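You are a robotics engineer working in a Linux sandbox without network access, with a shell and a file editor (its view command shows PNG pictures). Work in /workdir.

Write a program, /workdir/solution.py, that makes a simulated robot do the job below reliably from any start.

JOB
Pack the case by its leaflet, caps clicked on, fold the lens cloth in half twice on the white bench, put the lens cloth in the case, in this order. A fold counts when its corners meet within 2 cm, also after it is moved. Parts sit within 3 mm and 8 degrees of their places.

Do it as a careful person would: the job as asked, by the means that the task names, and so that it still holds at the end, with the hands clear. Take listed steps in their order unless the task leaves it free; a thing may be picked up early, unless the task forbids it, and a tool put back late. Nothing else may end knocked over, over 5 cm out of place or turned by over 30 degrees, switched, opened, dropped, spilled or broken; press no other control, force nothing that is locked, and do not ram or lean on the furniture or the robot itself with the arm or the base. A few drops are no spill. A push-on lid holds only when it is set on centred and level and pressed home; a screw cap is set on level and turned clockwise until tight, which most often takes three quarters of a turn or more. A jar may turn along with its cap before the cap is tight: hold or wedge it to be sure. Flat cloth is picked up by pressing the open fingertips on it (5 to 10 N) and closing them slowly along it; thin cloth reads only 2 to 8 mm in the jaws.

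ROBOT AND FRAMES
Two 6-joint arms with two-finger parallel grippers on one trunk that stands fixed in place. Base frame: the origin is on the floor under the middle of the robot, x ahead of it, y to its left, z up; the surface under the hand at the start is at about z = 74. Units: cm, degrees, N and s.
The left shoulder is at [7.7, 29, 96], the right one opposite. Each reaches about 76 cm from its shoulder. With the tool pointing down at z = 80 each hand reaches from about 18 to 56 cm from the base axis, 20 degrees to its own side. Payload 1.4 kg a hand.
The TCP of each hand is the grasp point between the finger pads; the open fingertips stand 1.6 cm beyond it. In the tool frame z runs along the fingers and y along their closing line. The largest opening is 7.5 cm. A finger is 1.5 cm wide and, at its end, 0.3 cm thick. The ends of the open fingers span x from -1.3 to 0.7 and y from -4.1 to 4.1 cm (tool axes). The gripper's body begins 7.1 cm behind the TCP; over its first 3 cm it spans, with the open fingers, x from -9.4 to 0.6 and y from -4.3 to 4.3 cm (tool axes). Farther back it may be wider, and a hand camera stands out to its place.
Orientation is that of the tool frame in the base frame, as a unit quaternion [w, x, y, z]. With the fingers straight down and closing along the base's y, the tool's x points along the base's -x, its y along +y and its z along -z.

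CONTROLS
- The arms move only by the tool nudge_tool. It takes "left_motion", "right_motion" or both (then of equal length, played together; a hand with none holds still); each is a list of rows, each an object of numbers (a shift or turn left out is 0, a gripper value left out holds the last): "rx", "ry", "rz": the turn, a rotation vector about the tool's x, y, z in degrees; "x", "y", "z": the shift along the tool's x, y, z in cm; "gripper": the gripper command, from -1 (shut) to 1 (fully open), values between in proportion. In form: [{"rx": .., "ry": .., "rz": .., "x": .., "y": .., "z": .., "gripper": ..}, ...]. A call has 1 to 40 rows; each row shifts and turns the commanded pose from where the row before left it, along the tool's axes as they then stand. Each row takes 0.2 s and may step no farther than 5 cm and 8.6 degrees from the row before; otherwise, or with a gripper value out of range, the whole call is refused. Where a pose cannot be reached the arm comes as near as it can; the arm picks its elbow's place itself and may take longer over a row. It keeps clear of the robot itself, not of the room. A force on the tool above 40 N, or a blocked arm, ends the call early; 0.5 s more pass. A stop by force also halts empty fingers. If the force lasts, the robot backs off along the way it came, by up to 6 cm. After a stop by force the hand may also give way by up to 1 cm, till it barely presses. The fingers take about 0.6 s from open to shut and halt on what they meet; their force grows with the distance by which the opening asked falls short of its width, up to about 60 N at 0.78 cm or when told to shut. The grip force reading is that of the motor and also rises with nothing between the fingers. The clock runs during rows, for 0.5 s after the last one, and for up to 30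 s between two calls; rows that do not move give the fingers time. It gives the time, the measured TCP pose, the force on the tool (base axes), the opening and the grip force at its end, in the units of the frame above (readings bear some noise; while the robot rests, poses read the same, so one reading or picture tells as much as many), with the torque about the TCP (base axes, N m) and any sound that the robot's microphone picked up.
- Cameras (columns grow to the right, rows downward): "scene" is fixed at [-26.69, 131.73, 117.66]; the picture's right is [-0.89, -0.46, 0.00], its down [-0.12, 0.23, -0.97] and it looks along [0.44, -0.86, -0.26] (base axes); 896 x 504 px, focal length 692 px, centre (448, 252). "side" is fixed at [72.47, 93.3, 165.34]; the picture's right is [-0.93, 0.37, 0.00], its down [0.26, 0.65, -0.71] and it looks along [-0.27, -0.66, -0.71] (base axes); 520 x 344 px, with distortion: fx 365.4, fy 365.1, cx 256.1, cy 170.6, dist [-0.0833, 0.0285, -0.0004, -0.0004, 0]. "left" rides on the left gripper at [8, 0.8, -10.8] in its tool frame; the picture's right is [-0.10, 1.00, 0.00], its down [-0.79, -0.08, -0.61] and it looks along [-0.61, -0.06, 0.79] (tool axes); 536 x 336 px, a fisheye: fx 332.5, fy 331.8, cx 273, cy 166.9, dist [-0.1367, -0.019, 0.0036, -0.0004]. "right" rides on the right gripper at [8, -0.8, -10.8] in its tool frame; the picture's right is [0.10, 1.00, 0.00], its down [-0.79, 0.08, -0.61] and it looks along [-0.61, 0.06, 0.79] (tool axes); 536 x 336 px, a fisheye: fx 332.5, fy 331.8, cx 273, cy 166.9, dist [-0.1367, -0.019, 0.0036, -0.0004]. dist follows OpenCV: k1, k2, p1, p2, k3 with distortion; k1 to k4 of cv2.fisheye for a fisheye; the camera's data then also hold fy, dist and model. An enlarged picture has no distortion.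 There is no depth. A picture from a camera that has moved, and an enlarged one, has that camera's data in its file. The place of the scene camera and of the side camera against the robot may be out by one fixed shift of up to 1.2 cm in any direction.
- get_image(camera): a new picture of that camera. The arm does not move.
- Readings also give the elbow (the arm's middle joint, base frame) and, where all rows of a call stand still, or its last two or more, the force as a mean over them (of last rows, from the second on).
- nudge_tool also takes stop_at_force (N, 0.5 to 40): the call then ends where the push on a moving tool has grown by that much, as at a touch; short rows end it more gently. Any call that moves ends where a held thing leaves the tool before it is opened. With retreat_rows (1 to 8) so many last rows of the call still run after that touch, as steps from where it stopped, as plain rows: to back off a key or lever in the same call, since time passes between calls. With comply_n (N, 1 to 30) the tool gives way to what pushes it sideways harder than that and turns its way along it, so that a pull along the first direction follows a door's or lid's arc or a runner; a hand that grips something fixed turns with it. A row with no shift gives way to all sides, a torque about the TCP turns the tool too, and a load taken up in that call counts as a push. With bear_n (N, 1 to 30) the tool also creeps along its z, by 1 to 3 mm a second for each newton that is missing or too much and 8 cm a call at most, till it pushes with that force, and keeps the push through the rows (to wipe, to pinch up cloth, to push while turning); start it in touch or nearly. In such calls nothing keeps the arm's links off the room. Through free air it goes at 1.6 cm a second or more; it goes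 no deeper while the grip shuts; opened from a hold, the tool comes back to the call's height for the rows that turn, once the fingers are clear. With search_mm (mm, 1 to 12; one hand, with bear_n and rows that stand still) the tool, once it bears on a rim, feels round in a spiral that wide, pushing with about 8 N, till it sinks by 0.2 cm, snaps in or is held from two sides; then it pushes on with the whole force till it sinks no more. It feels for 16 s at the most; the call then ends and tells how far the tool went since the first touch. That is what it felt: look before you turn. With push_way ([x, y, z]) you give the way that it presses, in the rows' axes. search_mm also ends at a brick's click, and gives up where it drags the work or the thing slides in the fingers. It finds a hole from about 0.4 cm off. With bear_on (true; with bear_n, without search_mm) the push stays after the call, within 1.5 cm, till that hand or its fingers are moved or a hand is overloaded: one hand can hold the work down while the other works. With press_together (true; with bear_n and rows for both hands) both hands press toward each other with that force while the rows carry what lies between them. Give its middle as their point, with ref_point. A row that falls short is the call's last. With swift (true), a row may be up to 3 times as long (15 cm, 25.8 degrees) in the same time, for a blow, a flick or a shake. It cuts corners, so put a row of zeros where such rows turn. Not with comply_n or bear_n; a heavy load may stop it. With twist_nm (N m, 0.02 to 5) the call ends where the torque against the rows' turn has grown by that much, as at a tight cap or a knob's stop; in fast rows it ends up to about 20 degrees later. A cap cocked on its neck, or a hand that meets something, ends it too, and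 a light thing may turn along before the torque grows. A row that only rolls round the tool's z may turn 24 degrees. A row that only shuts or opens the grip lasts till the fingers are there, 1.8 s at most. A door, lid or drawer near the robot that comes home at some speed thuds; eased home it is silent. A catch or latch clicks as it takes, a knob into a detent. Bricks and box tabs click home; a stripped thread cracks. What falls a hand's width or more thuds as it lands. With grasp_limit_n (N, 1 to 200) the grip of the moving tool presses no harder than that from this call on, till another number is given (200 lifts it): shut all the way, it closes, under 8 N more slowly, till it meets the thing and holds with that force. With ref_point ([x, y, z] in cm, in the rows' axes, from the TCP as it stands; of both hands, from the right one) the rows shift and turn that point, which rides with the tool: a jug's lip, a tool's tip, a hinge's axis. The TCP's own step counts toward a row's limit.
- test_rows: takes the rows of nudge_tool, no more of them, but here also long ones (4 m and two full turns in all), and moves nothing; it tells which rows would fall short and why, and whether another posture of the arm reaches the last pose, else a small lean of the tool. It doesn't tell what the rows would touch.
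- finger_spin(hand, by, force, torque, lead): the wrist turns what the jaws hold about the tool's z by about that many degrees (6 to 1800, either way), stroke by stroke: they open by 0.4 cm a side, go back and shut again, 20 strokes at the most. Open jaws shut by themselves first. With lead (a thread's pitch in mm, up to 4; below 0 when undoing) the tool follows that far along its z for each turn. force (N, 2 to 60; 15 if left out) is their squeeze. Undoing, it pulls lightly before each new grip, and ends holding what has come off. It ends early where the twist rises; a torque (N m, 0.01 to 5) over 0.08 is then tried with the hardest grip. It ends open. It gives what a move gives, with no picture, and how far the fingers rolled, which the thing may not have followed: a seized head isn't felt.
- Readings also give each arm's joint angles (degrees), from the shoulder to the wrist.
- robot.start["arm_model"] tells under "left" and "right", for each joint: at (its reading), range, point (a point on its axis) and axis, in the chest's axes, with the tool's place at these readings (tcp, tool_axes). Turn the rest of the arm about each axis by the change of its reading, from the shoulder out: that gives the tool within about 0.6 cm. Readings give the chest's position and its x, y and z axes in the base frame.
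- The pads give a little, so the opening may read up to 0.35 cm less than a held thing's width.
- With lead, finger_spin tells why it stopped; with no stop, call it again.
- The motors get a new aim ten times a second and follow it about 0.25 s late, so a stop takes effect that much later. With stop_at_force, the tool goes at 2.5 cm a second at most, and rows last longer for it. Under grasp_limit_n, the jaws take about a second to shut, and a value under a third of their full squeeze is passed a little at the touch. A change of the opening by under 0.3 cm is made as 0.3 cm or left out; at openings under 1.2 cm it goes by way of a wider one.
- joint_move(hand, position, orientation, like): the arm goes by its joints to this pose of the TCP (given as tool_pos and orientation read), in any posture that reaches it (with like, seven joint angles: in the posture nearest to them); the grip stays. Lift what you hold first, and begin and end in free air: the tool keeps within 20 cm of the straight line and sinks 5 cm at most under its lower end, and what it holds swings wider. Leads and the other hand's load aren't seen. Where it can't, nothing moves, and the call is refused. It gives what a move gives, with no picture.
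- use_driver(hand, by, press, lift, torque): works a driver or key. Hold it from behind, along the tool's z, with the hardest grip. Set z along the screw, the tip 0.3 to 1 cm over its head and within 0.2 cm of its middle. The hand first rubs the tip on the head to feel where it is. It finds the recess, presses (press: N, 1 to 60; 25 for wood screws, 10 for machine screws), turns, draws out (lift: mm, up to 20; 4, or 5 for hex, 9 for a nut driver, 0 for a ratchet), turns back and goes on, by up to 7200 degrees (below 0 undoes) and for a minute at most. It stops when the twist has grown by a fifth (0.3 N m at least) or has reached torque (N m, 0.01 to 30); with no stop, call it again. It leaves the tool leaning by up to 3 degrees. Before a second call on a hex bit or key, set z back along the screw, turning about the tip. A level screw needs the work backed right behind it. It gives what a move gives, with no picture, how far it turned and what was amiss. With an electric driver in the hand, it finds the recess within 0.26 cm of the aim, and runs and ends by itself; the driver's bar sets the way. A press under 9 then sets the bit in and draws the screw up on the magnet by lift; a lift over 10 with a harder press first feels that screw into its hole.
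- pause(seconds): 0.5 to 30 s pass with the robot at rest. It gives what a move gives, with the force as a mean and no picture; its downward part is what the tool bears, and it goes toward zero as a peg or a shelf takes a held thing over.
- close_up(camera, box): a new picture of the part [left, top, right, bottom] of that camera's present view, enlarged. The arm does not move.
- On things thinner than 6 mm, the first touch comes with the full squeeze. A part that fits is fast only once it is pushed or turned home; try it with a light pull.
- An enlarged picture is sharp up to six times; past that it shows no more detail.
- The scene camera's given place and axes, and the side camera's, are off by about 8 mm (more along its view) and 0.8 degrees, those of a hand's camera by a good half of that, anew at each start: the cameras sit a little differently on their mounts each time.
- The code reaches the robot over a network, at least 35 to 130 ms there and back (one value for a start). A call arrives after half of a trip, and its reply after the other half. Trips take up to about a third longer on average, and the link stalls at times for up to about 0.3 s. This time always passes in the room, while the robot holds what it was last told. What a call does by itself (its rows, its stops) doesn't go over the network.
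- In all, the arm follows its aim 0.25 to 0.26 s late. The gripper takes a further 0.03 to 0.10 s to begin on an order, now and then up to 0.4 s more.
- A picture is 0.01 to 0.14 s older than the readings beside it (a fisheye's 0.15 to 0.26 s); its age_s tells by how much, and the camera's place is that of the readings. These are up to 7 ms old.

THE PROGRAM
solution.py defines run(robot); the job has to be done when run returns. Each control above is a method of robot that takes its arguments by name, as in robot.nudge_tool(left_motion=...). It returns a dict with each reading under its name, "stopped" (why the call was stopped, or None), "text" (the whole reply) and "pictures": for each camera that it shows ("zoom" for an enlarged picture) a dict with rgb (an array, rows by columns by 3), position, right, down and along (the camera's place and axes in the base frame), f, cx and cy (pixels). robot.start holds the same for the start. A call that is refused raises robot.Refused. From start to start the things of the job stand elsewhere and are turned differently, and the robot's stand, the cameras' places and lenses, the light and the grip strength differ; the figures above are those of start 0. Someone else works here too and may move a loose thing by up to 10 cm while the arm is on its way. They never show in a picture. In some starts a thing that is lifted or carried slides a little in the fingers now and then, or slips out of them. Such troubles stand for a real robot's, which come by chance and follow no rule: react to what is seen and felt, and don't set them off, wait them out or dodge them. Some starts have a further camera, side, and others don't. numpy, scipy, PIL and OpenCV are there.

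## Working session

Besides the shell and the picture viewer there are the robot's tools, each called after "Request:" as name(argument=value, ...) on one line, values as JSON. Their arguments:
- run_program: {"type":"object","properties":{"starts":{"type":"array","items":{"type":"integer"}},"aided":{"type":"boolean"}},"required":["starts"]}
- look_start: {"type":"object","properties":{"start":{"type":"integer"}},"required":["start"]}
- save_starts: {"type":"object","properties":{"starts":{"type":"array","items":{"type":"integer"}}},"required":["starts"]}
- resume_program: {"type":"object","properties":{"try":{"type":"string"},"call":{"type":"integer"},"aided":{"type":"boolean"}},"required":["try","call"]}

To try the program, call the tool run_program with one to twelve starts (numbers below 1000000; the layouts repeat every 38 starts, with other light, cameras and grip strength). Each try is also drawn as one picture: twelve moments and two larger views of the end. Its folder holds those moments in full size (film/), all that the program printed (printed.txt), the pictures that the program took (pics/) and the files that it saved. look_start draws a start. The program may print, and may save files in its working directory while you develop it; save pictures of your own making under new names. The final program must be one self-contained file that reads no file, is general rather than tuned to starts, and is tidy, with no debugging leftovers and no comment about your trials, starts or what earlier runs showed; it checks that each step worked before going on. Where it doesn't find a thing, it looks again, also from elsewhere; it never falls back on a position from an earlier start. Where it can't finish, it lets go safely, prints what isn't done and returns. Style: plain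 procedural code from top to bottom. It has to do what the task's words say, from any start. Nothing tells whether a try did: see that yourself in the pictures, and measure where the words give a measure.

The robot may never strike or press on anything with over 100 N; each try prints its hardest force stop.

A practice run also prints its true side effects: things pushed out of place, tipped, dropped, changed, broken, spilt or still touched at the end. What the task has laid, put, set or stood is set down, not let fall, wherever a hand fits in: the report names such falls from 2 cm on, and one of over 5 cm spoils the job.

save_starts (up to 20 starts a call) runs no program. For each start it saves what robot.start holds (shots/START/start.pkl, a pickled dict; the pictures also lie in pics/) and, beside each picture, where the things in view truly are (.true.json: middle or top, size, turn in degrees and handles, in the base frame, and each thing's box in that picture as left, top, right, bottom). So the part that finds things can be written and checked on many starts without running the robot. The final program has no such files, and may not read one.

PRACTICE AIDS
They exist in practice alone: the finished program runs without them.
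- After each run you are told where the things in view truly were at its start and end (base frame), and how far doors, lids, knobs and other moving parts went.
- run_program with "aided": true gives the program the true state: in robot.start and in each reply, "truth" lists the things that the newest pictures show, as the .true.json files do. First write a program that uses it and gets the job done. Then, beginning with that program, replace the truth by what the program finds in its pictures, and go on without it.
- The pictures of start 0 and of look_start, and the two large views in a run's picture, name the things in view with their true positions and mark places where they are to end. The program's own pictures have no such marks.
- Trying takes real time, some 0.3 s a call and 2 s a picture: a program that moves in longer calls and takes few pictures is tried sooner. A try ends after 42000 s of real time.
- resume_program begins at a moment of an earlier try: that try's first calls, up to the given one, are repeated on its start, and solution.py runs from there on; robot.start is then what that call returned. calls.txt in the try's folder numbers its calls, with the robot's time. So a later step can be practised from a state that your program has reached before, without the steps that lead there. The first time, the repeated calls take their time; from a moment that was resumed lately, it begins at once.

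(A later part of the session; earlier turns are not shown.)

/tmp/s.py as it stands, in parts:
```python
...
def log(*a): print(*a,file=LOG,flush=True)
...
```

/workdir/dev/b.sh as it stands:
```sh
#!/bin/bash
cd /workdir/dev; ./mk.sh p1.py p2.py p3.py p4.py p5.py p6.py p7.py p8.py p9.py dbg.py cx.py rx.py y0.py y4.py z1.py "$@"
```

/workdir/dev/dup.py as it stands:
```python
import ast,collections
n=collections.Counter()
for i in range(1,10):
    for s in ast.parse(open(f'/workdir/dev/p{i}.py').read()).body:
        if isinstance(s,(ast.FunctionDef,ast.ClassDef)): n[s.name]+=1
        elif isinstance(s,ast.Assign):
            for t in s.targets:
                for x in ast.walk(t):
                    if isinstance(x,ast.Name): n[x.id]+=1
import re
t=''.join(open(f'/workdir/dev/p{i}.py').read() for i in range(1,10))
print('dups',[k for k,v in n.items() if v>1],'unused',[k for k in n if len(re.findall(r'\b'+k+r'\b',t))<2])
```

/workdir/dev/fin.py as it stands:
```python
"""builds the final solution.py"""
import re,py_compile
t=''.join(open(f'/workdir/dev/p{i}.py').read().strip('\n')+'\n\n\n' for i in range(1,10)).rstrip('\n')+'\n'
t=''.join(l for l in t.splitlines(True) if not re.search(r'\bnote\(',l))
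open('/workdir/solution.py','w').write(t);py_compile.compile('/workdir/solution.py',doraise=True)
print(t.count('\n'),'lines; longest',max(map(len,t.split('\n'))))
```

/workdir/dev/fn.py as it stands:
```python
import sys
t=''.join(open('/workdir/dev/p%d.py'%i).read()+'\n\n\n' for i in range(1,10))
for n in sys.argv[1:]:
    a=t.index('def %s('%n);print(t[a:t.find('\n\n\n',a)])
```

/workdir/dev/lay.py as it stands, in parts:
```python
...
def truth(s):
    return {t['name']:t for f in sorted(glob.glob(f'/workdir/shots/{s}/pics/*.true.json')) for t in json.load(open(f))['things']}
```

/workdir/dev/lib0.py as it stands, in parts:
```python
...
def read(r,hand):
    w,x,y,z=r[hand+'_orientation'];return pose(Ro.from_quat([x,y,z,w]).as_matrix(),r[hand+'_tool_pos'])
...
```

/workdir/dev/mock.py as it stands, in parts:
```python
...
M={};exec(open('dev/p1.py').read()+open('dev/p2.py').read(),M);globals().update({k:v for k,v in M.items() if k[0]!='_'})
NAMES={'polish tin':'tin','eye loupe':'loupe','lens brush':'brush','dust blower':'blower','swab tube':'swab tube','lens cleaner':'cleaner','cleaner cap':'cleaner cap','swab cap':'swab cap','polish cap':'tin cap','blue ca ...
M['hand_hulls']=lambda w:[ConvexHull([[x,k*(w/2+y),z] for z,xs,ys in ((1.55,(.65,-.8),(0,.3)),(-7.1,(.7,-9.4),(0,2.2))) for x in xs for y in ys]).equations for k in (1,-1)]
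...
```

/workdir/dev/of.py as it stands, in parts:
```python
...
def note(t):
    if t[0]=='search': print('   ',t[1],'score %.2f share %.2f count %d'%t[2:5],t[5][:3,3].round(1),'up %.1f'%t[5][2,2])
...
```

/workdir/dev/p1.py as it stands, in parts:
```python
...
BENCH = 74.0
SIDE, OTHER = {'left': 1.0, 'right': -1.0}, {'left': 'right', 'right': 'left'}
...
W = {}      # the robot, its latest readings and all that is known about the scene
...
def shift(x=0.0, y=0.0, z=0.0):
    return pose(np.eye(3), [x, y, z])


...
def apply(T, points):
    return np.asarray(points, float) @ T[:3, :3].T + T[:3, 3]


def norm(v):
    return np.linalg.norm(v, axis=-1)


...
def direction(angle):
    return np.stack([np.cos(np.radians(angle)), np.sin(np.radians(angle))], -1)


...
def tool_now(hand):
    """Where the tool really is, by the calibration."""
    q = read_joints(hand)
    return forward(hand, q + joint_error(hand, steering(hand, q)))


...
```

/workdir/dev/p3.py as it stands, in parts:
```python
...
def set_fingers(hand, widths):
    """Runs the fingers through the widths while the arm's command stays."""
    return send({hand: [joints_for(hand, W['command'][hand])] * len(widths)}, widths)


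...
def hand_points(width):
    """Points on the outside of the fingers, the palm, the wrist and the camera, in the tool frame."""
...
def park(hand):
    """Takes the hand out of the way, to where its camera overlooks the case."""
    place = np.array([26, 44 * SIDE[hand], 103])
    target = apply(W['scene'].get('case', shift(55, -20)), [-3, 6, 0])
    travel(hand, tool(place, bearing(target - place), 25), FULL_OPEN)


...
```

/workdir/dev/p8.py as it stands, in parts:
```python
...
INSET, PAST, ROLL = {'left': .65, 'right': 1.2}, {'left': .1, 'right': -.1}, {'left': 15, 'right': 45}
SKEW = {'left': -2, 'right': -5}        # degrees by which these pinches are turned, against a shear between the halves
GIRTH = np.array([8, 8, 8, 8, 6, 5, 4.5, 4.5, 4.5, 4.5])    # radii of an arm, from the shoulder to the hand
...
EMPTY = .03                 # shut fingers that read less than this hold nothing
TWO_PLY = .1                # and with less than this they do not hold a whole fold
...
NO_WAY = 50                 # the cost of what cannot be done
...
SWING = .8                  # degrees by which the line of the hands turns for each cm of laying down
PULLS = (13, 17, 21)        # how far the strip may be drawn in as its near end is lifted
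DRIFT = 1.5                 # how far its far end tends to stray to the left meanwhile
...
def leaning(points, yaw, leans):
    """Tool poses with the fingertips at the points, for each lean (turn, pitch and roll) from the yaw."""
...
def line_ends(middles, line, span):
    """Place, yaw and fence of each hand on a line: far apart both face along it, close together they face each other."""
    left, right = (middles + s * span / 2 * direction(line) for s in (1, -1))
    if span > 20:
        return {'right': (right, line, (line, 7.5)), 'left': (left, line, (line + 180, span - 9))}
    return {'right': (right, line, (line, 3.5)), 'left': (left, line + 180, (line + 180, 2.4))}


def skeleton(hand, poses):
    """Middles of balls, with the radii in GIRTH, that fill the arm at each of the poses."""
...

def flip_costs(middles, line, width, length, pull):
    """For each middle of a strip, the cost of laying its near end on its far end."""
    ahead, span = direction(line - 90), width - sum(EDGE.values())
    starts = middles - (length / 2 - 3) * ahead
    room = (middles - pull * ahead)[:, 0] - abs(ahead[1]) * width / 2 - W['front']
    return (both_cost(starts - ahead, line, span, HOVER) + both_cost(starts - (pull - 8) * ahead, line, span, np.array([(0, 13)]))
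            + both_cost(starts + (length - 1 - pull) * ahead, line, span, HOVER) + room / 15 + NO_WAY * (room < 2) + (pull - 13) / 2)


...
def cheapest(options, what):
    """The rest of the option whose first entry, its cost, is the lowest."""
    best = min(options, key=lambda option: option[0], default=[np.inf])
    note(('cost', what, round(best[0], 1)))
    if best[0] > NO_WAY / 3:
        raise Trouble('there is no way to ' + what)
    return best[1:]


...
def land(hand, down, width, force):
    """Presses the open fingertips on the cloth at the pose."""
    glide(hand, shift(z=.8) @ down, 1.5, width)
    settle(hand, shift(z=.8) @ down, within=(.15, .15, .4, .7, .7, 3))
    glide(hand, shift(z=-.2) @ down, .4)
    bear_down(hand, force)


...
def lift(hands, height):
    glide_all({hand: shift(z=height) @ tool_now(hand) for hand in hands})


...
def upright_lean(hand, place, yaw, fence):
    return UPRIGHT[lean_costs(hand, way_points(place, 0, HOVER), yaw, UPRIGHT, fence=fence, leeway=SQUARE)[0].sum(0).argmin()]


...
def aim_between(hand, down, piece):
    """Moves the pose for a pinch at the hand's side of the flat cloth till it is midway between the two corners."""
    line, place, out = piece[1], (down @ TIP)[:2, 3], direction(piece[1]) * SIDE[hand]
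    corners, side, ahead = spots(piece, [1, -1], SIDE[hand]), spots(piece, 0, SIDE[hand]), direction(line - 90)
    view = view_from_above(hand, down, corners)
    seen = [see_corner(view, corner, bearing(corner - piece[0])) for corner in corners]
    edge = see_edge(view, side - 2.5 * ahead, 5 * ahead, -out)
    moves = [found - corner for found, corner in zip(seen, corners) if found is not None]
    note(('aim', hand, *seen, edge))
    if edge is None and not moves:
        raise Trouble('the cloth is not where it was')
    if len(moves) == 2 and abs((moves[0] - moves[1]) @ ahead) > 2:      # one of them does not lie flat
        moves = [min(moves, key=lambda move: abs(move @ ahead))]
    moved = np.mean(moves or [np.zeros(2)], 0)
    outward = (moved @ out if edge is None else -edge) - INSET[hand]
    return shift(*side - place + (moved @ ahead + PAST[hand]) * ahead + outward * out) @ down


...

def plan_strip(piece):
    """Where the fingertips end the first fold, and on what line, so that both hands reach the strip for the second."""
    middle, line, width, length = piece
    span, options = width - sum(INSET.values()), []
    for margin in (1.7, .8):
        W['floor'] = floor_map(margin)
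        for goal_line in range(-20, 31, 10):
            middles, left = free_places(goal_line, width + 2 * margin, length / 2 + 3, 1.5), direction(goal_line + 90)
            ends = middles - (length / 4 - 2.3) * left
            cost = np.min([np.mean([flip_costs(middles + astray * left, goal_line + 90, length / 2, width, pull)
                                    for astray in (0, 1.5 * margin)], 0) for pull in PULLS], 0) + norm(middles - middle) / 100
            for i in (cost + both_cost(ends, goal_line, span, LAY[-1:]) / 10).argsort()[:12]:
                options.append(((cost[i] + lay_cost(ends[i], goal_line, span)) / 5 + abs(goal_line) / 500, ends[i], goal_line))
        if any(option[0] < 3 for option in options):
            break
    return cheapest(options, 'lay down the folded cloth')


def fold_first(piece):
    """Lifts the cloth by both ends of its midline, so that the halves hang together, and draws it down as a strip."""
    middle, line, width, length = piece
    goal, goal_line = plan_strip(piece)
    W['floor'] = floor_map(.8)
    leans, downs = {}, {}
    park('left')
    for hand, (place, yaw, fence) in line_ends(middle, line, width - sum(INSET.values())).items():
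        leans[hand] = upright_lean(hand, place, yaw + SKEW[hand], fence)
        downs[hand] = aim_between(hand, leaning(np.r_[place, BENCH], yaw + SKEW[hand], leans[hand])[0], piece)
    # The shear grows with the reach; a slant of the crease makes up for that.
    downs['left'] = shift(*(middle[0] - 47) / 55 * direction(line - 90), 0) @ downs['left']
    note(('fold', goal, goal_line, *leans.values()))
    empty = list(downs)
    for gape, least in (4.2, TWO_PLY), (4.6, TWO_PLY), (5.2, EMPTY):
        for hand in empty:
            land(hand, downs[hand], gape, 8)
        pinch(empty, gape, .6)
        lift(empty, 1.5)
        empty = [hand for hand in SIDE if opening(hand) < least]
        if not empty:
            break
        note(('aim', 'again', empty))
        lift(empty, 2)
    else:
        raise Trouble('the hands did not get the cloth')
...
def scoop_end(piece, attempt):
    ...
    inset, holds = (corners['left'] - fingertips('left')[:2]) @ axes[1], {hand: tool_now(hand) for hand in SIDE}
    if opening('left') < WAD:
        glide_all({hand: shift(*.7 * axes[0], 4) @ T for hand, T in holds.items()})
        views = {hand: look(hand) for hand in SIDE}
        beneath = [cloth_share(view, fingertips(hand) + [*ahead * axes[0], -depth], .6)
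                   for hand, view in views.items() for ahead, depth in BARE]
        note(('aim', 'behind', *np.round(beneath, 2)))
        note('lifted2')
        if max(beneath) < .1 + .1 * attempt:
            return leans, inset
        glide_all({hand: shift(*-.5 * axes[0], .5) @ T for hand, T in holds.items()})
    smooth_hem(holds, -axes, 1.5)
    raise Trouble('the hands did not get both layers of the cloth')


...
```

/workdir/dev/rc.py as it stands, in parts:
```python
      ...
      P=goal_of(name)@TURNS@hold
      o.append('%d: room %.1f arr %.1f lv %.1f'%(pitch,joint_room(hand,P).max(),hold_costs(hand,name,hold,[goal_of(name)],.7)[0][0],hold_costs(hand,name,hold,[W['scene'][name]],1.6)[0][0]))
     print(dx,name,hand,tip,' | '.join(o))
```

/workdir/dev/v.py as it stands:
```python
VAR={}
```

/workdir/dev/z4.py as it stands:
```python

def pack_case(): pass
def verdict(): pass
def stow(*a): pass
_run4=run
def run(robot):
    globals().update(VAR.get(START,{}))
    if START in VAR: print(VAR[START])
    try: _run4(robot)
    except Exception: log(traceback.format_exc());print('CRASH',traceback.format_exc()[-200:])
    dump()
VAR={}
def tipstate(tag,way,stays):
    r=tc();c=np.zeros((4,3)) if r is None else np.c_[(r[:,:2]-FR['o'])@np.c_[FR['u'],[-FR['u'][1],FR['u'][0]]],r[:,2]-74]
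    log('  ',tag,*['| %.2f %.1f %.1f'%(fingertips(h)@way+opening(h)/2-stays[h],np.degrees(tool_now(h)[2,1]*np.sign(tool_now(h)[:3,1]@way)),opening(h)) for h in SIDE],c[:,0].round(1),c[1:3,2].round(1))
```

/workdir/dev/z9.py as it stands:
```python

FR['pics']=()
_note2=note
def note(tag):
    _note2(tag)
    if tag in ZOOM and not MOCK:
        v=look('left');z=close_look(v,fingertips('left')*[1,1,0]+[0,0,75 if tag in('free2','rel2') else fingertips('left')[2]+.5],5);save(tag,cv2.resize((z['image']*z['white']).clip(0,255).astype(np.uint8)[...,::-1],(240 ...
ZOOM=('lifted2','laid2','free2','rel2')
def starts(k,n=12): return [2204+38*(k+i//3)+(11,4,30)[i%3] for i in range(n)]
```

```bash
cd /workdir/runs; for s in 4623 4629 4605 4611 4632; do ls 134_start$s; cat 134_start$s/printed.txt | head -20; done; grep -h "near\|FOLD\|STAGE\|COST" 127_start5047/log.txt 132_start5313/log.txt | cut -c1-250
```

```text
calls.txt
film
film.png
pics
printed.txt
solution.py
calls.txt
film
film.png
pics
printed.txt
solution.py
calls.txt
film
film.png
pics
printed.txt
solution.py
calls.txt
film
film.png
pics
printed.txt
solution.py
calls.txt
film
film.png
pics
printed.txt
solution.py
STAGE PACKED call 30 62.1 144 None
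aim near (array([60.58, 10.91]), 92.72631072998047, 28.086654663085938, 28.383935928344727) [52.5 11. ] 90 34.5
aim near (array([55.7 , 12.93]), 99.46232223510742, 27.98212432861328, 28.804121017456055) [52.5 11. ] 90 34.5
aim near (array([52.35, 11.37]), 93.81407499313354, 28.236207962036133, 28.452396392822266) [52.35 11.37] 93.81407499313354 34.5
STAGE FLAT call 62 148.5 258 (array([52.35, 11.37]), 93.81407499313354, 28.236207962036133, 28.452396392822266)
STAGE STRIP call 104 250.7 519 (array([50.99, 15.01]), 88.8982925415039, 14.074226379394531, 27.860139846801758)
STAGE PACKET call 187 371.6 821 (array([45.38, 15.5 ]), 90.0, 13.5, 14.25)
STAGE PACKED call 30 58.6 139 None
aim near (array([60.49, 11.29]), 92.72631072998047, 27.813154220581055, 28.217458724975586) [54. 11.] 90 34.5
aim near (array([56.53, 13.1 ]), 98.20721626281738, 28.264848709106445, 28.897724151611328) [52.5 12.5] 90 34.5
aim near (array([54.84, 14.36]), 98.66413497924805, 27.931331634521484, 28.522130966186523) [52.5 14. ] 90 34.5
aim near (array([53.58, 14.86]), 96.99192571640015, 28.516090393066406, 28.525453567504883) [53.58 14.86] 96.99192571640015 34.5
STAGE FLAT call 75 174.4 280 (array([53.58, 14.86]), 96.99192571640015, 28.516090393066406, 28.525453567504883)
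STAGE STRIP call 114 285.0 437 (array([51.25, 12.35]), 91.19348931312561, 14.288456916809082, 27.811565399169922)
STAGE STRIP call 171 374.7 597 (array([51.53, 12.3 ]), 92.86240530014038, 14.418863296508789, 27.078052520751953)
STAGE PACKET call 249 487.4 873 (array([48.33, 14.01]), 102.99461650848389, 14.434420585632324, 15.03404426574707)
```

```bash
cd /workdir/dev; cat p3.py
```

```text
# ---------------------------------------------------------------- moving the arms

SLACK = np.array([.15, .9, .3, .45, .45, .4])       # degrees by which each joint trails its command
STIFFNESS = np.array([1.4, 1.4, 1.4, .175, .175, .175])     # N m per degree


def call(tool_name, **arguments):
    try:
        W['reply'] = getattr(W['robot'], tool_name)(**arguments)
    except W['robot'].Refused as refusal:
        raise Trouble('the robot refused a move: %s' % refusal)
    W['heard'] += ' '.join(line for line in W['reply']['text'].split('\n') if line.startswith('heard'))
    return W['reply']


def path_to(A, B, step=3.0, turn=6.0, least=1):
    """Poses along the straight way from A to B, without A."""
    v = between(A, B)
    n = max(least, int(np.ceil(max(norm(v[:3]) / step, norm(v[3:]) / turn))))
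    return [A @ twist(v * k / n) for k in range(1, n + 1)]


def paths_to(starts, ends, step=3.0, turn=6.0):
    """Straight ways for each hand in ends, all with the same number of poses."""
    n = max(len(path_to(starts[hand], T, step, turn)) for hand, T in ends.items())
    return {hand: path_to(starts[hand], T, step, turn, n) for hand, T in ends.items()}


def send(angles, widths=None, **how):
    """Commands each hand through its list of joint angles; tells whether all rows ran."""
    poses, grips = {hand: [W['command'][hand]] for hand in angles}, []
    for i, row in enumerate(zip(*angles.values())):
        ways = paths_to({hand: way[-1] for hand, way in poses.items()},
                        {hand: forward(hand, q) for hand, q in zip(angles, row)}, 4.9, 8.4)
        for hand, way in ways.items():
            poses[hand] += way
        grips += [{} if widths is None else {'gripper': float(min(2 * widths[i] / FULL_OPEN - 1, 1))}] * len(way)
    for i in range(0, len(grips), 40):
        rows = {hand + '_motion': [dict(zip(('x', 'y', 'z', 'rx', 'ry', 'rz'), map(float, between(A, B))), **grip)
                                   for A, B, grip in zip(way[i:], way[i + 1:], grips[i:i + 40])]
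                for hand, way in poses.items()}
        reply = call('nudge_tool', **rows, **how, grasp_limit_n=max(W['squeeze'][hand] for hand in angles))
        for hand, way in poses.items():
            W['command'][hand] = way[:i + 41][-1]
            if read_joints(hand)[2] < 16:       # an elbow that is past straight doesn't come back by itself
                anchor(hand, W['command'][hand])
            elif reply['stopped'] or how or 'out of reach' in reply['text'] or hand in W['adrift']:
                anchor(hand, read_pose(hand))
        if reply['stopped']:
            for hand in SIDE.keys() - poses:        # a stop also cancels the command of a hand at rest
                anchor(hand, W['command'][hand])
            return False
    return True


def learn_sag(hand, before):
    """Updates the middle of each joint's dead band from a move in free air that began at these angles."""
    q, sag = read_joints(hand), W['sag'][hand]
    lag = joints_for(hand, W['command'][hand]) - q
    found = np.where(abs(q - before) > .12, lag - SLACK * np.sign(q - before), np.clip(sag, lag - SLACK, lag + SLACK))
    W['sag'][hand] = np.clip(sag + .3 * (found - sag), -1.5, 1.5)


def within_limits(q):
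    """The nearest joint angles that are safe; an arm that is too short still points the same way."""
    bend = np.clip(27 - q[2], 0, 13)
    return np.clip(q - [0, bend / 2, 0, bend / 2, 0, 0], LIMITS[:, 0] + [1, 1, 25, 1, 1, 1], LIMITS[:, 1] - 1)


def motor_angles(hand, T):
    """What the joints read when the tool really is at the pose, or as near to it as they go."""
    q = real = within_limits(joints_for(hand, T))
    for _ in range(4):
        q = within_limits(real - joint_error(hand, steering(hand, q)))
    return q


def anchor(hand, command):
    """Commands a pose by the joints, after which the commanded pose is known exactly; if refused, it is adrift."""
    W['command'][hand] = command
    W['adrift'].add(hand)
    with contextlib.suppress(Trouble):
        call('joint_move', hand=hand, position=command[:3, 3].tolist(), like=np.insert(joints_for(hand, command), 2, 0).tolist(),
             orientation=np.roll(Rotation.from_matrix(command[:3, :3]).as_quat(), 1).tolist())
        W['adrift'].remove(hand)


def follow(ways, width=None, **how):
    """Runs each hand along its list of poses, each joint's command leading by its dead band."""
    angles = {}
    for hand, poses in ways.items():
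        q = np.array([read_joints(hand)] + [motor_angles(hand, T) for T in poses])
        angles[hand] = q[1:] + W['sag'][hand] + SLACK * np.tanh(np.diff(q, axis=0) / .05)
    return send(angles, None if width is None else np.broadcast_to(width, len(poses)), **how)


def glide(hand, T, step=3.0, width=None):
    return follow({hand: path_to(tool_now(hand), T, step, 2.5 * step)}, width)


def set_fingers(hand, widths):
    """Runs the fingers through the widths while the arm's command stays."""
    return send({hand: [joints_for(hand, W['command'][hand])] * len(widths)}, widths)


def miss_of(hand, goal, grip):
    """Shift and turn (base axes) still needed to bring the frame grip, which rides on the tool, to the goal."""
    now = tool_now(hand) @ grip
    v = between(now, goal)
    return np.r_[now[:3, :3] @ v[:3], now[:3, :3] @ v[3:]]


def settle(hand, goal, grip=np.eye(4), within=(.1, .1, .2, 1.5, 1.5, 3), tries=8):
    """Brings the frame grip to the goal although the joints stick and slip, by moving few of them at a time."""
    extra = np.zeros(6)
    for _ in range(tries):
        miss = miss_of(hand, goal, grip) / within
        if max(norm(miss[:2]), *abs(miss[2:])) < 1:
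            return True
        q = read_joints(hand)
        now = tool_now(hand)
        J = jacobian(hand, joints_for(hand, now), shift(*(now @ grip)[:3, 3])) / np.array(within)[:, None]
        options = []
        for subset in range(1, 64):
            moving = np.array([subset >> i & 1 for i in range(6)], bool)
            K = J * moving
            step = np.linalg.solve(K.T @ K + .05 * np.eye(6), K.T @ miss)
            step = np.sign(step) * np.maximum(abs(step), np.minimum(SLACK, .3))
            options.append((((miss - K @ step) ** 2).sum() + ((K * np.minimum(SLACK, .3) / 2) ** 2).sum(), step))
        step = min(options, key=lambda option: option[0])[1]
        if not send({hand: [q + step + W['sag'][hand] + np.sign(step) * (SLACK + extra)]}):
            return False
        learn_sag(hand, q)
        stuck = (step != 0) & ((read_joints(hand) - q) * np.sign(step) < .12)
        extra = np.where(stuck, np.minimum(extra + .1, .6), 0)
    return False


# ---------------------------------------------------------------- keeping clear

def hand_points(width):
    """Points on the outside of the fingers, the palm, the wrist and the camera, in the tool frame."""
    points = []
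    for z in (1.6, 1, .3, -.5, -1.5, -2.8, -4.2, -5.6, -7.1):
        front, thick = -.9 + .98 * (z - 1.6), .35 + .22 * (1.6 - z)
        points += [(x, s * (width / 2 + y), z) for x in np.linspace(front, .7, 2 + int((.7 - front) / 1.3))
                   for y in (0, thick) for s in (1, -1)]
    points += [(x, y, z) for x in np.linspace(-9.4, .7, 6) for y in np.linspace(-4.5, 4.5, 7) for z in (-7.1, -10.1)]
    points += [(-4.4 + r * np.cos(t), r * np.sin(t), z) for r, z in ((3.2, -13), (4.5, -16), (4.5, -20), (4.5, -24))
               for t in np.arange(12) * np.pi / 6]
    points += [(x, y, z) for x in (2.5, 4.5, 6.5, 8.3, 10.2) for y in (-2.3, -.8, .8, 2.3) for z in (-10.2, -13)]
    return np.array(points)


@functools.lru_cache()
def few_hand_points(width):
    points = hand_points(width)
    return points[np.union1d(ConvexHull(points).vertices, range(0, len(points), 3))]


def part_points(name):
    return np.vstack([ring_points(0, 0, z, r, 1)[:, :3] for z, r in SHAPE[name] if r > 0])


def obstacles(points, skip=()):
    """For each of the blocks and discs that the scene is made of: how far beside it the points lie, and its top."""
    def beside(xy, middle, half):
        return np.maximum(abs(xy[..., 0] - middle[0]) - half[0], abs(xy[..., 1] - middle[1]) - half[1])

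    yield beside(points, (0, 0), (17, 45)), 86.5                        # the robot's own beam and shoulders
    yield np.hypot(points[..., 0] - 6.5, abs(points[..., 1]) - 30) - 5.5, 140.0
    for name, T in W['scene'].items():
        if name == 'case':
            local = apply(inv(T), points)
            edge = beside(local, (0, 0), CASE_HALF)
            yield edge, BENCH + FOAM_TOP
            yield abs(edge + .18) - .18, BENCH + CASE_RIM
            yield beside(local, (0, 3.08), (CASE_HALF[0], .18)), BENCH + DIVIDER
            for front, top in ((13, 4), (14.5, 8), (16, 13), (18, 28)):     # the leaflet leans back behind the case
                yield beside(local, (front + 20, 3), (20, 28)), BENCH + top
        elif name not in skip:
            outline = np.vstack([SHAPE[name], (SHAPE[name][1:] + SHAPE[name][:-1]) / 2])
            if T[2, 2] > .95:
                distance = norm(points[..., :2] - T[:2, 3])
                for z, r in outline:
                    if ((outline >= (z, r)).all(1)).sum() == 1:
                        yield distance - r, T[2, 3] + z
            else:
                for z, r in outline:
                    middle = apply(T, [0, 0, z])
                    yield norm(points[..., :2] - middle[:2]) - r, middle[2] + r * norm(T[:2, 2])


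def floor_under(points, margin, skip=()):
    """The height of the highest thing within the margin of each point, seen from above."""
    height = np.full(points.shape[:-1], BENCH)
    for distance, top in obstacles(points, skip):
        height[(distance < margin) & (height < top)] = top
    return height


def floor_map(margin, skip=()):
    return floor_under(grid_points(*[np.arange(-100, 100, .4)] * 2), margin, skip).reshape(500, 500)


def on_map(heights, points):
    return heights[tuple(np.clip(points[..., i] * 2.5 + 250.5, 0, 499).astype(int) for i in (0, 1))]


def crowding(clouds, skip=()):
    """For each cloud of points a cost that grows as it nears things; about 1 where it all but touches one."""
    cost = np.exp((BENCH - clouds[..., 2].min(-1)) / .3)
    for distance, top in obstacles(clouds, skip):
        cost += np.exp(np.minimum(-np.maximum(distance, clouds[..., 2] - top).min(-1) / .3, 9))
    return cost


def placed_points(poses, points):
    return np.einsum('nij,kj->nki', poses[:, :3, :3], points) + poses[:, None, :3, 3]


def heading(T):
    """Yaw and pitch of a tool pose."""
    yaw = np.degrees(np.arctan2(-T[0, 1], T[1, 1]))
    along = rot([0, 0, -yaw]) @ T[:3, 2]
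    return np.array([yaw, np.degrees(np.arctan2(along[0], -along[2]))])


def route(hand, A, B, width, load=()):
    """Poses from A to B along the lowest and shortest curve that clears everything, or None.

    load is a held thing's name and points on it, in the tool frame.
    """
    points = np.vstack([hand_points(width), *load[1:]])
    qa, qb = joints_for(hand, A), joints_for(hand, B)
    t = np.linspace(0, 1, 20 + int(max(norm(B[:2, 3] - A[:2, 3]), norm(qb - qa) / 4)))[:, None]
    poses = np.array([forward(hand, q) for q in qa + t * (qb - qa)])
    cloud = placed_points(poses, points) - poses[:, None, :3, 3]
    pulls = np.array([(0, 0)] + [(r * np.cos(a), r * np.sin(a)) for r in (10, 24) for a in np.arange(8) * np.pi / 4])
    ways = (A[:2, 3] + t * t * (3 - 2 * t) * (B[:2, 3] - A[:2, 3]) + 3 * t * (1 - t) ** 2 * pulls[:, None, None]
            + 3 * t * t * (1 - t) * pulls[:, None]).reshape(-1, len(t), 2)
    run = np.cumsum(norm(np.diff(ways, axis=1, prepend=ways[:, :1])), 1)
    swept = ways[:, :, None] + cloud[..., :2]
    poses, options = np.tile(poses, (len(ways), 1, 1, 1)), []
    for margin, penalty in ((2.2, 0), (1.5, 2), (.9, 6), (.4, 12)):
        need = (on_map(floor_map(margin, load[:1]), swept) + margin - cloud[..., 2]).max(-1)
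        need = np.maximum(need, min(A[2, 3], B[2, 3]))
        need[:, [0, -1]] = np.maximum(need[:, [0, -1]], [A[2, 3], B[2, 3]])
        heights = (need[:, None] - np.maximum(abs(run[..., None] - run[:, None]) - 1.2, 0)).max(-1)
        poses[..., :3, 3] = np.dstack([ways, heights])
        room = joint_room(hand, poses).min(1)
        cost = (penalty + .12 * run[:, -1] + heights.max(1) / 2 + heights.mean(1) / 2 + np.maximum(4 - room, 0) / 2
                + np.where(room > min(0, *joint_room(hand, np.array([A, B]))) - 4, 0, np.inf))
        options.append((cost.min(), poses[cost.argmin()].copy()))
        if cost.min() < heights.min() + 12:
            break
    cost, poses = min(options, key=lambda option: option[0])
    if np.isinf(cost):
        return None
    poses = np.array([A] + path_to(A, poses[0], .5) + list(poses) + path_to(poses[-1], B, .5))
    rows = np.cumsum(np.maximum(norm(np.diff(poses[:, :3, 3], axis=0)) / (2 if load else 3),
                                abs(np.diff(joints_for(hand, poses), axis=0)).max(1) / 7))
    return list(poses[1:][np.diff(np.floor(rows), prepend=0) > 0]) + [B]


def travel(hand, T, width=None, load=()):
    for _ in range(2):
        poses = route(hand, tool_now(hand), T, max(opening(hand), width or 0), load)
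        if poses is None:
            break
        if not follow({hand: poses}, width):
            raise Trouble('the %s hand met something on its way' % hand)
        if norm((read_pose(hand) - forward(hand, motor_angles(hand, T)))[:3, 3]) < 5:
            return
        glide(hand, shift(4, 0, 3) @ tool_now(hand), 1)     # away from the robot's body, near which the arm halts
    raise Trouble('there is no free way for the %s hand' % hand)


def back_off():
    """Lifts the empty hands that are low, after something has gone amiss."""
    for hand in SIDE:
        W['squeeze'][hand] = 200
        if tool_now(hand)[2, 3] < BENCH + 12:
            set_fingers(hand, [max(opening(hand), 4)] * 2)
            glide(hand, shift(z=6) @ tool_now(hand), 1)


def park(hand):
    """Takes the hand out of the way, to where its camera overlooks the case."""
    place = np.array([26, 44 * SIDE[hand], 103])
    target = apply(W['scene'].get('case', shift(55, -20)), [-3, 6, 0])
    travel(hand, tool(place, bearing(target - place), 25), FULL_OPEN)


def park_both():
    park('left')
    park('right')
    W['active'] = None
```

```bash
cd /workdir/dev; cp p8.py p8_v32.py; python3 - <<'E'
s=open('p8.py').read()
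def rep(a,b):
    global s
    assert s.count(a)==1,a
    s=s.replace(a,b)
rep("PULLS = (13, 17, 21)        #","PULLS = (13, 15, 17, 21)    #")
rep("""                                    for astray in (0, 1.5 * margin)], 0) for pull in PULLS], 0) + norm(middles - middle) / 100
""","""                                    for astray in (0, 1.5 * margin)], 0) for pull in PULLS], 0)
            room = middles[:, 0] - abs(direction(goal_line)) @ [width, length / 2] / 2 - W['front']
            cost += np.exp(4.5 - room) + norm(middles - middle) / 100       # a finger has to land in front of the strip
""")
rep("max(beneath) < .1 + .1 * attempt","max(beneath) < .15 + .05 * attempt")
rep("""    return shift(*side - place + (moved @ ahead + PAST[hand]) * ahead + outward * out) @ down
""","""    slant = (hand == 'left') * (piece[0][0] - 47) / 55      # against the shear, which grows with the reach
    return shift(*side - place + (moved @ ahead + PAST[hand] + slant) * ahead + outward * out) @ down
""")
rep("""    leans, downs = {}, {}
    park('left')
    for hand, (place, yaw, fence) in line_ends(middle, line, width - sum(INSET.values())).items():
        leans[hand] = upright_lean(hand, place, yaw + SKEW[hand], fence)
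        downs[hand] = aim_between(hand, leaning(np.r_[place, BENCH], yaw + SKEW[hand], leans[hand])[0], piece)
    # The shear grows with the reach; a slant of the crease makes up for that.
    downs['left'] = shift(*(middle[0] - 47) / 55 * direction(line - 90), 0) @ downs['left']
    note(('fold', goal, goal_line, *leans.values()))
    empty = list(downs)
    for gape, least in (4.2, TWO_PLY), (4.6, TWO_PLY), (5.2, EMPTY):
        for hand in empty:
            land(hand, downs[hand], gape, 8)
""","""    leans, downs = {}, {}
    for hand, (place, yaw, fence) in line_ends(middle, line, width - sum(INSET.values())).items():
        leans[hand] = upright_lean(hand, place, yaw + SKEW[hand], fence)
        downs[hand] = leaning(np.r_[place, BENCH], yaw + SKEW[hand], leans[hand])[0]
    note(('fold', goal, goal_line, *leans.values()))
    park('left')
    empty = list(downs)
    for gape, force, least in (4.2, 8, TWO_PLY), (4.6, 11, TWO_PLY), (5.2, 13, EMPTY):
        for hand, down in [(hand, aim_between(hand, downs[hand], piece)) for hand in empty]:
            land(hand, down, gape, force)
""")
open('p8.py','w').write(s)
E
python3 fn.py press use; grep -n "^SIDE" p1.py; python3 cd.py 134_start4611 0 2>/dev/null | head -5; cat cd.py
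```

```text
def press(hand, grip, force):
    """Pushes the frame grip straight down with the force."""
    start, end = joints_for(hand, W['command'][hand]), read_joints(hand) + leads(hand, grip, np.array([0, 0, -force]))
    return send({hand: [start + (end - start) * k for k in (.34, .67, 1, 1)]})
def use(hand):
    """Gets the other hand out of the way."""
    if W['active'] not in (None, hand):
        park(W['active'])
    W['active'] = hand
14:SIDE, OTHER = {'left': 1.0, 'right': -1.0}, {'left': 'right', 'right': 'left'}
import sys,glob,re
for d in sorted(glob.glob('/workdir/runs/%s_start*'%sys.argv[1])):
    L=[l.split() for l in open(d+'/calls.txt') if re.match(r'\d',l)]
    t=[0]+[float(l[1]) for l in L]
    last=max(i for i,l in enumerate(L) if l[3]=='close_up')
    out=[]
    for i in range(last+1,len(L)):
        out.append('|' if L[i][3]=='get_image' else ('J' if L[i][3]=='joint_move' else '')+'%.1f'%(t[i+1]-t[i]))
    print(d[-4:],last+2,' '.join(out[:int(sys.argv[2])]))
```

```bash
cd /workdir/runs; nproc; for d in 134_start*; do echo $d $(stat -c %y $d/pics/* | sort | sed -n '1p;$p' | cut -c12-19) $(tail -1 $d/calls.txt | cut -c1-30); done; cd ../dev; cat > z12.py <<'E'
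_pinch12=pinch
def pinch(hands,width,rise=0):
    r=_pinch12(hands,width,rise)
    if width==4.2:
        lift(['right'],3);set_fingers('right',[0,0])
    return r
_look12=look
def look(hand,*a,**k):
    b=[skeleton(h,tool_now(h)[None])[0] for h in SIDE]
    print('look',hand,round((norm(b[0][:,None]-b[1])-GIRTH[:,None]-GIRTH).min(),1),round(norm(apply(tool_now('left'),hand_points(4))[:,None]-apply(tool_now('right'),hand_points(4))).min(),1)) if 'floor' in W else 0
    return _look12(hand,*a,**k)
E
./b.sh z4.py z9.py v.py z12.py; for l in 31 7 11; do SEP=1 timeout 200 python3 mock.py $l > /tmp/m$l.txt 2>&1 & done; wait; for l in 31 7 11; do head -12 /tmp/m$l.txt | cut -c1-150; tail -1 /tmp/m$l.txt; grep -h "STAGE\|^fold\|cost\|again\|rouble" /tmp/mock$l/log.txt | cut -c1-170 | head -24; done
```

```text
2
134_start4599 00:00:00 00:00:00 829 1213.2 s nudge_tool
134_start4602 00:00:00 00:00:00 613 850.4 s nudge_tool
134_start4605 00:00:00 00:00:00 638 840.4 s nudge_tool
134_start4608 00:00:00 00:00:00 825 1139.8 s nudge_tool
134_start4611 00:00:00 00:00:00 715 992.8 s nudge_tool
134_start4614 00:00:00 00:00:00 313 478.0 s get_image
134_start4617 00:00:00 00:00:00 622 820.2 s nudge_tool
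134_start4620 00:00:00 00:00:00 671 935.6 s nudge_tool
134_start4623 00:00:00 00:00:00 702 986.1 s nudge_tool
134_start4626 00:00:00 00:00:00 644 867.0 s nudge_tool
134_start4629 00:00:00 00:00:00 679 927.6 s nudge_tool
134_start4632 00:00:00 00:00:00 700 921.4 s nudge_tool
look right 38.5 47.2
look left 21.9 9.9
look right 20.6 11.1
look right 31.5 36.2
look left 10.4 6.8
look left 10.2 6.4
look right 10.2 6.4
look left 12.7 8.9
look right 12.7 8.9
look left 12.6 8.9
look right 12.6 8.9
look left 12.6 8.9
MOCK 31 done 114 calls 271 s sim 113 s real
STAGE PACKED call 30 47.40000000000013 56 None
cost reach the cloth with both hands 0.4
cost slide the cloth into reach -17.3
cost reach the cloth with both hands -1.4
STAGE FLAT call 37 61.20000000000026 60 (array([52. , 12.5]), 90.0, 28.200000762939453, 28.199996948242188)
cost lay down the folded cloth 0.9
fold [52.    7.75] 0 [12. 35.  0.] [ 0. 15.  0.]
cost look at the cloth 0.7
cost look at the cloth 0.5
aim again ['right']
cost look at the cloth 0.7
STAGE STRIP call 85 171.19999999999857 88 (array([52. , 12.5]), 90.0, 14.099998474121094, 28.199996948242188)
cost fold the strip 0.5
cost look at the cloth 0.7
cost look at the cloth 0.9
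STAGE PACKET call 145 266.9999999999946 112 (array([46.05, 14.  ]), 90.0, 14.099998474121094, 14.099998474121094)
look right 36.0 43.6
look left 19.5 8.0
look right 19.5 10.1
look right 24.5 30.6
look left 11.5 7.0
look left 12.1 7.7
look right 12.1 7.7
look left 14.9 10.4
look right 14.9 10.4
look left 14.9 10.4
look right 14.9 10.4
look left 15.0 11.3
MOCK 7 done 109 calls 258 s sim 107 s real
STAGE PACKED call 30 45.4000000000001 53 None
cost reach the cloth with both hands -0.2
STAGE FLAT call 30 45.4000000000001 54 (array([50.83, 12.74]), 80.25636291503906, 28.199996948242188, 28.200000762939453)
cost lay down the folded cloth 0.7
fold [48.18 10.82] -10 [12. 25.  0.] [ 0. 15.  0.]
cost look at the cloth 0.7
cost look at the cloth 0.5
aim again ['right']
cost look at the cloth 0.7
STAGE STRIP call 78 157.19999999999936 82 (array([49. , 15.5]), 80.0, 14.100001335144043, 28.199993133544922)
cost fold the strip 0.5
cost look at the cloth 0.7
cost look at the cloth 0.9
STAGE PACKET call 138 254.3999999999952 105 (array([43.4 , 18.01]), 80.0, 14.100000381469727, 14.099993705749512)
look right 32.0 35.9
look left 19.5 8.1
look right 20.0 10.4
look right 28.5 37.0
look left 10.4 6.8
look left 10.6 6.8
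look right 10.6 6.8
look left 13.3 9.6
look right 13.3 9.6
look left 13.3 9.6
look right 13.3 9.6
look left 13.3 9.6
MOCK 11 done 111 calls 258 s sim 113 s real
STAGE PACKED call 34 49.80000000000014 58 None
cost reach the cloth with both hands -0.7
STAGE FLAT call 34 49.80000000000014 59 (array([49.89, 19.7 ]), 78.82616424560547, 28.199996948242188, 28.199996948242188)
cost lay down the folded cloth 0.6
fold [45.82  9.32] 10 [ 0. 25.  0.] [ 0. 15.  0.]
cost look at the cloth 0.5
cost look at the cloth 0.5
aim again ['right']
cost look at the cloth 0.5
STAGE STRIP call 82 159.5999999999992 89 (array([45., 14.]), 100.0, 14.099996566772461, 28.199995040893555)
cost fold the strip 0.4
cost look at the cloth 0.7
cost look at the cloth 0.9
STAGE PACKET call 142 254.99999999999514 113 (array([38.88, 14.44]), 100.0, 14.099996566772461, 14.099996566772461)
```

```bash
cd /workdir/dev; python3 fin.py; python3 dup.py; cp ../solution.py final_v8.py; diff final_v7.py final_v8.py; python3 -c "import ast;ast.parse(open('../solution.py').read())"
```

```text
2261 lines; longest 133
dups [] unused []
990a991,992
>     if name in W['lost']:       # it may only have been overlooked
>         options.append((.4, shift(*places[norm(places - W['lost'][name]).argmin()]), ON_BENCH))
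1502c1504
<         if tries[name] > 14:
---
>         if tries[name] > 20:
1652c1654
< PULLS = (13, 17, 21)        # how far the strip may be drawn in as its near end is lifted
---
> PULLS = (13, 15, 17, 21)    # how far the strip may be drawn in as its near end is lifted
1943c1945,1946
<     return shift(*side - place + (moved @ ahead + PAST[hand]) * ahead + outward * out) @ down
---
>     slant = (hand == 'left') * (piece[0][0] - 47) / 55      # against the shear, which grows with the reach
>     return shift(*side - place + (moved @ ahead + PAST[hand] + slant) * ahead + outward * out) @ down
1974c1977,1979
<                                     for astray in (0, 1.5 * margin)], 0) for pull in PULLS], 0) + norm(middles - middle) / 100
---
>                                     for astray in (0, 1.5 * margin)], 0) for pull in PULLS], 0)
>             room = middles[:, 0] - abs(direction(goal_line)) @ [width, length / 2] / 2 - W['front']
>             cost += np.exp(4.5 - room) + norm(middles - middle) / 100       # a finger has to land in front of the strip
1988d1992
<     park('left')
1991,1993c1995,1996
<         downs[hand] = aim_between(hand, leaning(np.r_[place, BENCH], yaw + SKEW[hand], leans[hand])[0], piece)
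<     # The shear grows with the reach; a slant of the crease makes up for that.
<     downs['left'] = shift(*(middle[0] - 47) / 55 * direction(line - 90), 0) @ downs['left']
---
>         downs[hand] = leaning(np.r_[place, BENCH], yaw + SKEW[hand], leans[hand])[0]
>     park('left')
1995,1997c1998,2000
<     for gape, least in (4.2, TWO_PLY), (4.6, TWO_PLY), (5.2, EMPTY):
<         for hand in empty:
<             land(hand, downs[hand], gape, 8)
---
>     for gape, force, least in (4.2, 8, TWO_PLY), (4.6, 11, TWO_PLY), (5.2, 13, EMPTY):
>         for hand, down in [(hand, aim_between(hand, downs[hand], piece)) for hand in empty]:
>             land(hand, down, gape, force)
2040c2043
<         if max(beneath) < .1 + .1 * attempt:
---
>         if max(beneath) < .15 + .05 * attempt:
```

```bash
cd /workdir/dev; cat lay.py | head -20; grep -l "plan_strip" *.py | head -20; cat > ps2.py <<'E'
import sys,re,glob,numpy as np
from lay import truth
src=open('final_v8.py').read().replace("    if best[0] > NO_WAY / 3","    W['c']=best[0]\n    if best[0] > NO_WAY / 3")
M={};exec(src,M);W=M['W']
from numpy import array
seen={}
for f in sorted(glob.glob('/workdir/runs/1[23]*_start*/log.txt')):
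    t=open(f).read();l=int(f.split('start')[1].split('/')[0])%38
    m=re.findall(r'STAGE FLAT.*?(\(array.*)',t);n=re.findall(r'aim near .* ([\d.]+)\n',t)
    if m and n: seen[l]=(eval(m[-1]),float(n[-1]))
for l in map(int,sys.argv[1:]):
    if l not in seen: print(l,'none');continue
    piece,W['front']=seen[l];c=truth(l)['blue case']['centre'];W['scene']={'case':M['shift'](c[0],c[1],74)}
    e,gl=M['plan_strip'](piece);mid=e+(piece[3]/4-2.3)*M['direction'](gl+90)
    print(l,'front',W['front'],'case',np.round(c[:2],1),'mid',mid.round(1),gl,'room %.1f'%(mid[0]-abs(M['direction'](gl))@[piece[2],piece[3]/2]/2-W['front']),'cost %.1f'%W['c'],
      [round(M['flip_costs'](mid[None],gl+90,piece[3]/2,piece[2],p)[0],1) for p in M['PULLS']],flush=True)
E
export OMP_NUM_THREADS=1; (timeout 100 python3 ps2.py 31 25 29 10 8 > /tmp/o1 2>&1 &  timeout 100 python3 ps2.py 13 6 32 7 14 > /tmp/o2 2>&1; wait); cat /tmp/o1 /tmp/o2
```

```text
import glob,json
def truth(s):
    return {t['name']:t for f in sorted(glob.glob(f'/workdir/shots/{s}/pics/*.true.json')) for t in json.load(open(f))['things']}
e.py
feas.py
final_v1.py
final_v2.py
final_v3.py
final_v4.py
final_v5.py
final_v6.py
final_v7.py
final_v8.py
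p8.py
p8_sfold.py
p8_v10.py
p8_v11.py
p8_v12.py
p8_v13.py
p8_v14.py
p8_v15.py
p8_v16.py
p8_v17.py
Traceback (most recent call last):
  File "/workdir/dev/ps2.py", line 14, in <module>
    e,gl=M['plan_strip'](piece);mid=e+(piece[3]/4-2.3)*M['direction'](gl+90)
         ~~~~~~~~~~~~~~~^^^^^^^
  File "<string>", line 1977, in plan_strip
  File "<string>", line 1748, in flip_costs
  File "<string>", line 1732, in both_cost
  File "<string>", line 1732, in <genexpr>
  File "<string>", line 1688, in lean_costs
  File "<string>", line 161, in joint_room
KeyError: 'drift'
13 none
6 none
32 none
Traceback (most recent call last):
  File "/workdir/dev/ps2.py", line 14, in <module>
    e,gl=M['plan_strip'](piece);mid=e+(piece[3]/4-2.3)*M['direction'](gl+90)
         ~~~~~~~~~~~~~~~^^^^^^^
  File "<string>", line 1977, in plan_strip
  File "<string>", line 1748, in flip_costs
  File "<string>", line 1732, in both_cost
  File "<string>", line 1732, in <genexpr>
  File "<string>", line 1688, in lean_costs
  File "<string>", line 161, in joint_room
KeyError: 'drift'
```

```bash
cd /workdir/dev; python3 - <<'E'
s=open('ps2.py').read()
s=s.replace("from numpy import array","from numpy import array\nfor k,v in (('offset',np.zeros(6)),('drift',np.zeros(3)),('mount',np.eye(4)),('sag',np.zeros(6))): W[k]=dict.fromkeys(['left','right'],v)")
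s=s.replace("runs/1[23]*_start*","runs/1??_start*")
s=s.replace("if l not in seen: print(l,'none');continue","if l not in seen: f=round(truth(l)['blue case']['centre'][0]-truth(31)['blue case']['centre'][0]+34.5,1);seen[l]=((array([f+18,12.]),90,28.2,28.2),f)")
open('ps2.py','w').write(s)
E
export OMP_NUM_THREADS=1; (timeout 100 python3 ps2.py 31 25 29 10 8 > /tmp/o1 2>&1 &  timeout 100 python3 ps2.py 13 6 32 7 14 > /tmp/o2 2>&1; wait); cat /tmp/o1 /tmp/o2
```

```text
31 front 34.5 case [ 63.  -29.5] mid [54.   9.5] 0 room 5.2 cost 1.1 [np.float64(2.6), np.float64(3.0), np.float64(3.6), np.float64(55.1)]
25 front 34.5 case [ 63.  -14.5] mid [54.  15.5] -10 room 4.4 cost 1.3 [np.float64(4.9), np.float64(4.0), np.float64(54.1), np.float64(55.3)]
29 front 19.75 case [48.  -9.5] mid [40.8 20. ] 20 room 5.5 cost 1.5 [np.float64(2.9), np.float64(3.9), np.float64(4.2), np.float64(504.9)]
10 front 34.5 case [63.  -9.5] mid [54.  18.5] 0 room 5.3 cost 1.5 [np.float64(458.4), np.float64(5.3), np.float64(5.9), np.float64(55.8)]
8 front 29.5 case [58.  -9.5] mid [49. 17.] 0 room 5.4 cost 1.0 [np.float64(227.5), np.float64(227.8), np.float64(3.5), np.float64(55.1)]
13 front 29.75 case [58.  -9.5] mid [49.2 17. ] 0 room 5.5 cost 1.1 [np.float64(227.5), np.float64(227.8), np.float64(3.5), np.float64(55.1)]
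6 front 34.0 case [ 63.  -14.5] mid [53.5 17. ] 0 room 5.8 cost 1.2 [np.float64(229.5), np.float64(5.0), np.float64(4.2), np.float64(55.3)]
32 front 34.0 case [ 63.  -14.5] mid [53.5 15.5] -10 room 4.3 cost 1.3 [np.float64(4.8), np.float64(3.5), np.float64(54.1), np.float64(55.3)]
7 front 29.5 case [ 58.  -29.5] mid [49. 11.] 0 room 5.5 cost 0.6 [np.float64(1.8), np.float64(2.6), np.float64(3.4), np.float64(55.1)]
14 front 34.5 case [ 63.  -14.5] mid [54.  15.5] -10 room 4.3 cost 1.4 [np.float64(4.9), np.float64(4.0), np.float64(54.1), np.float64(55.3)]
```

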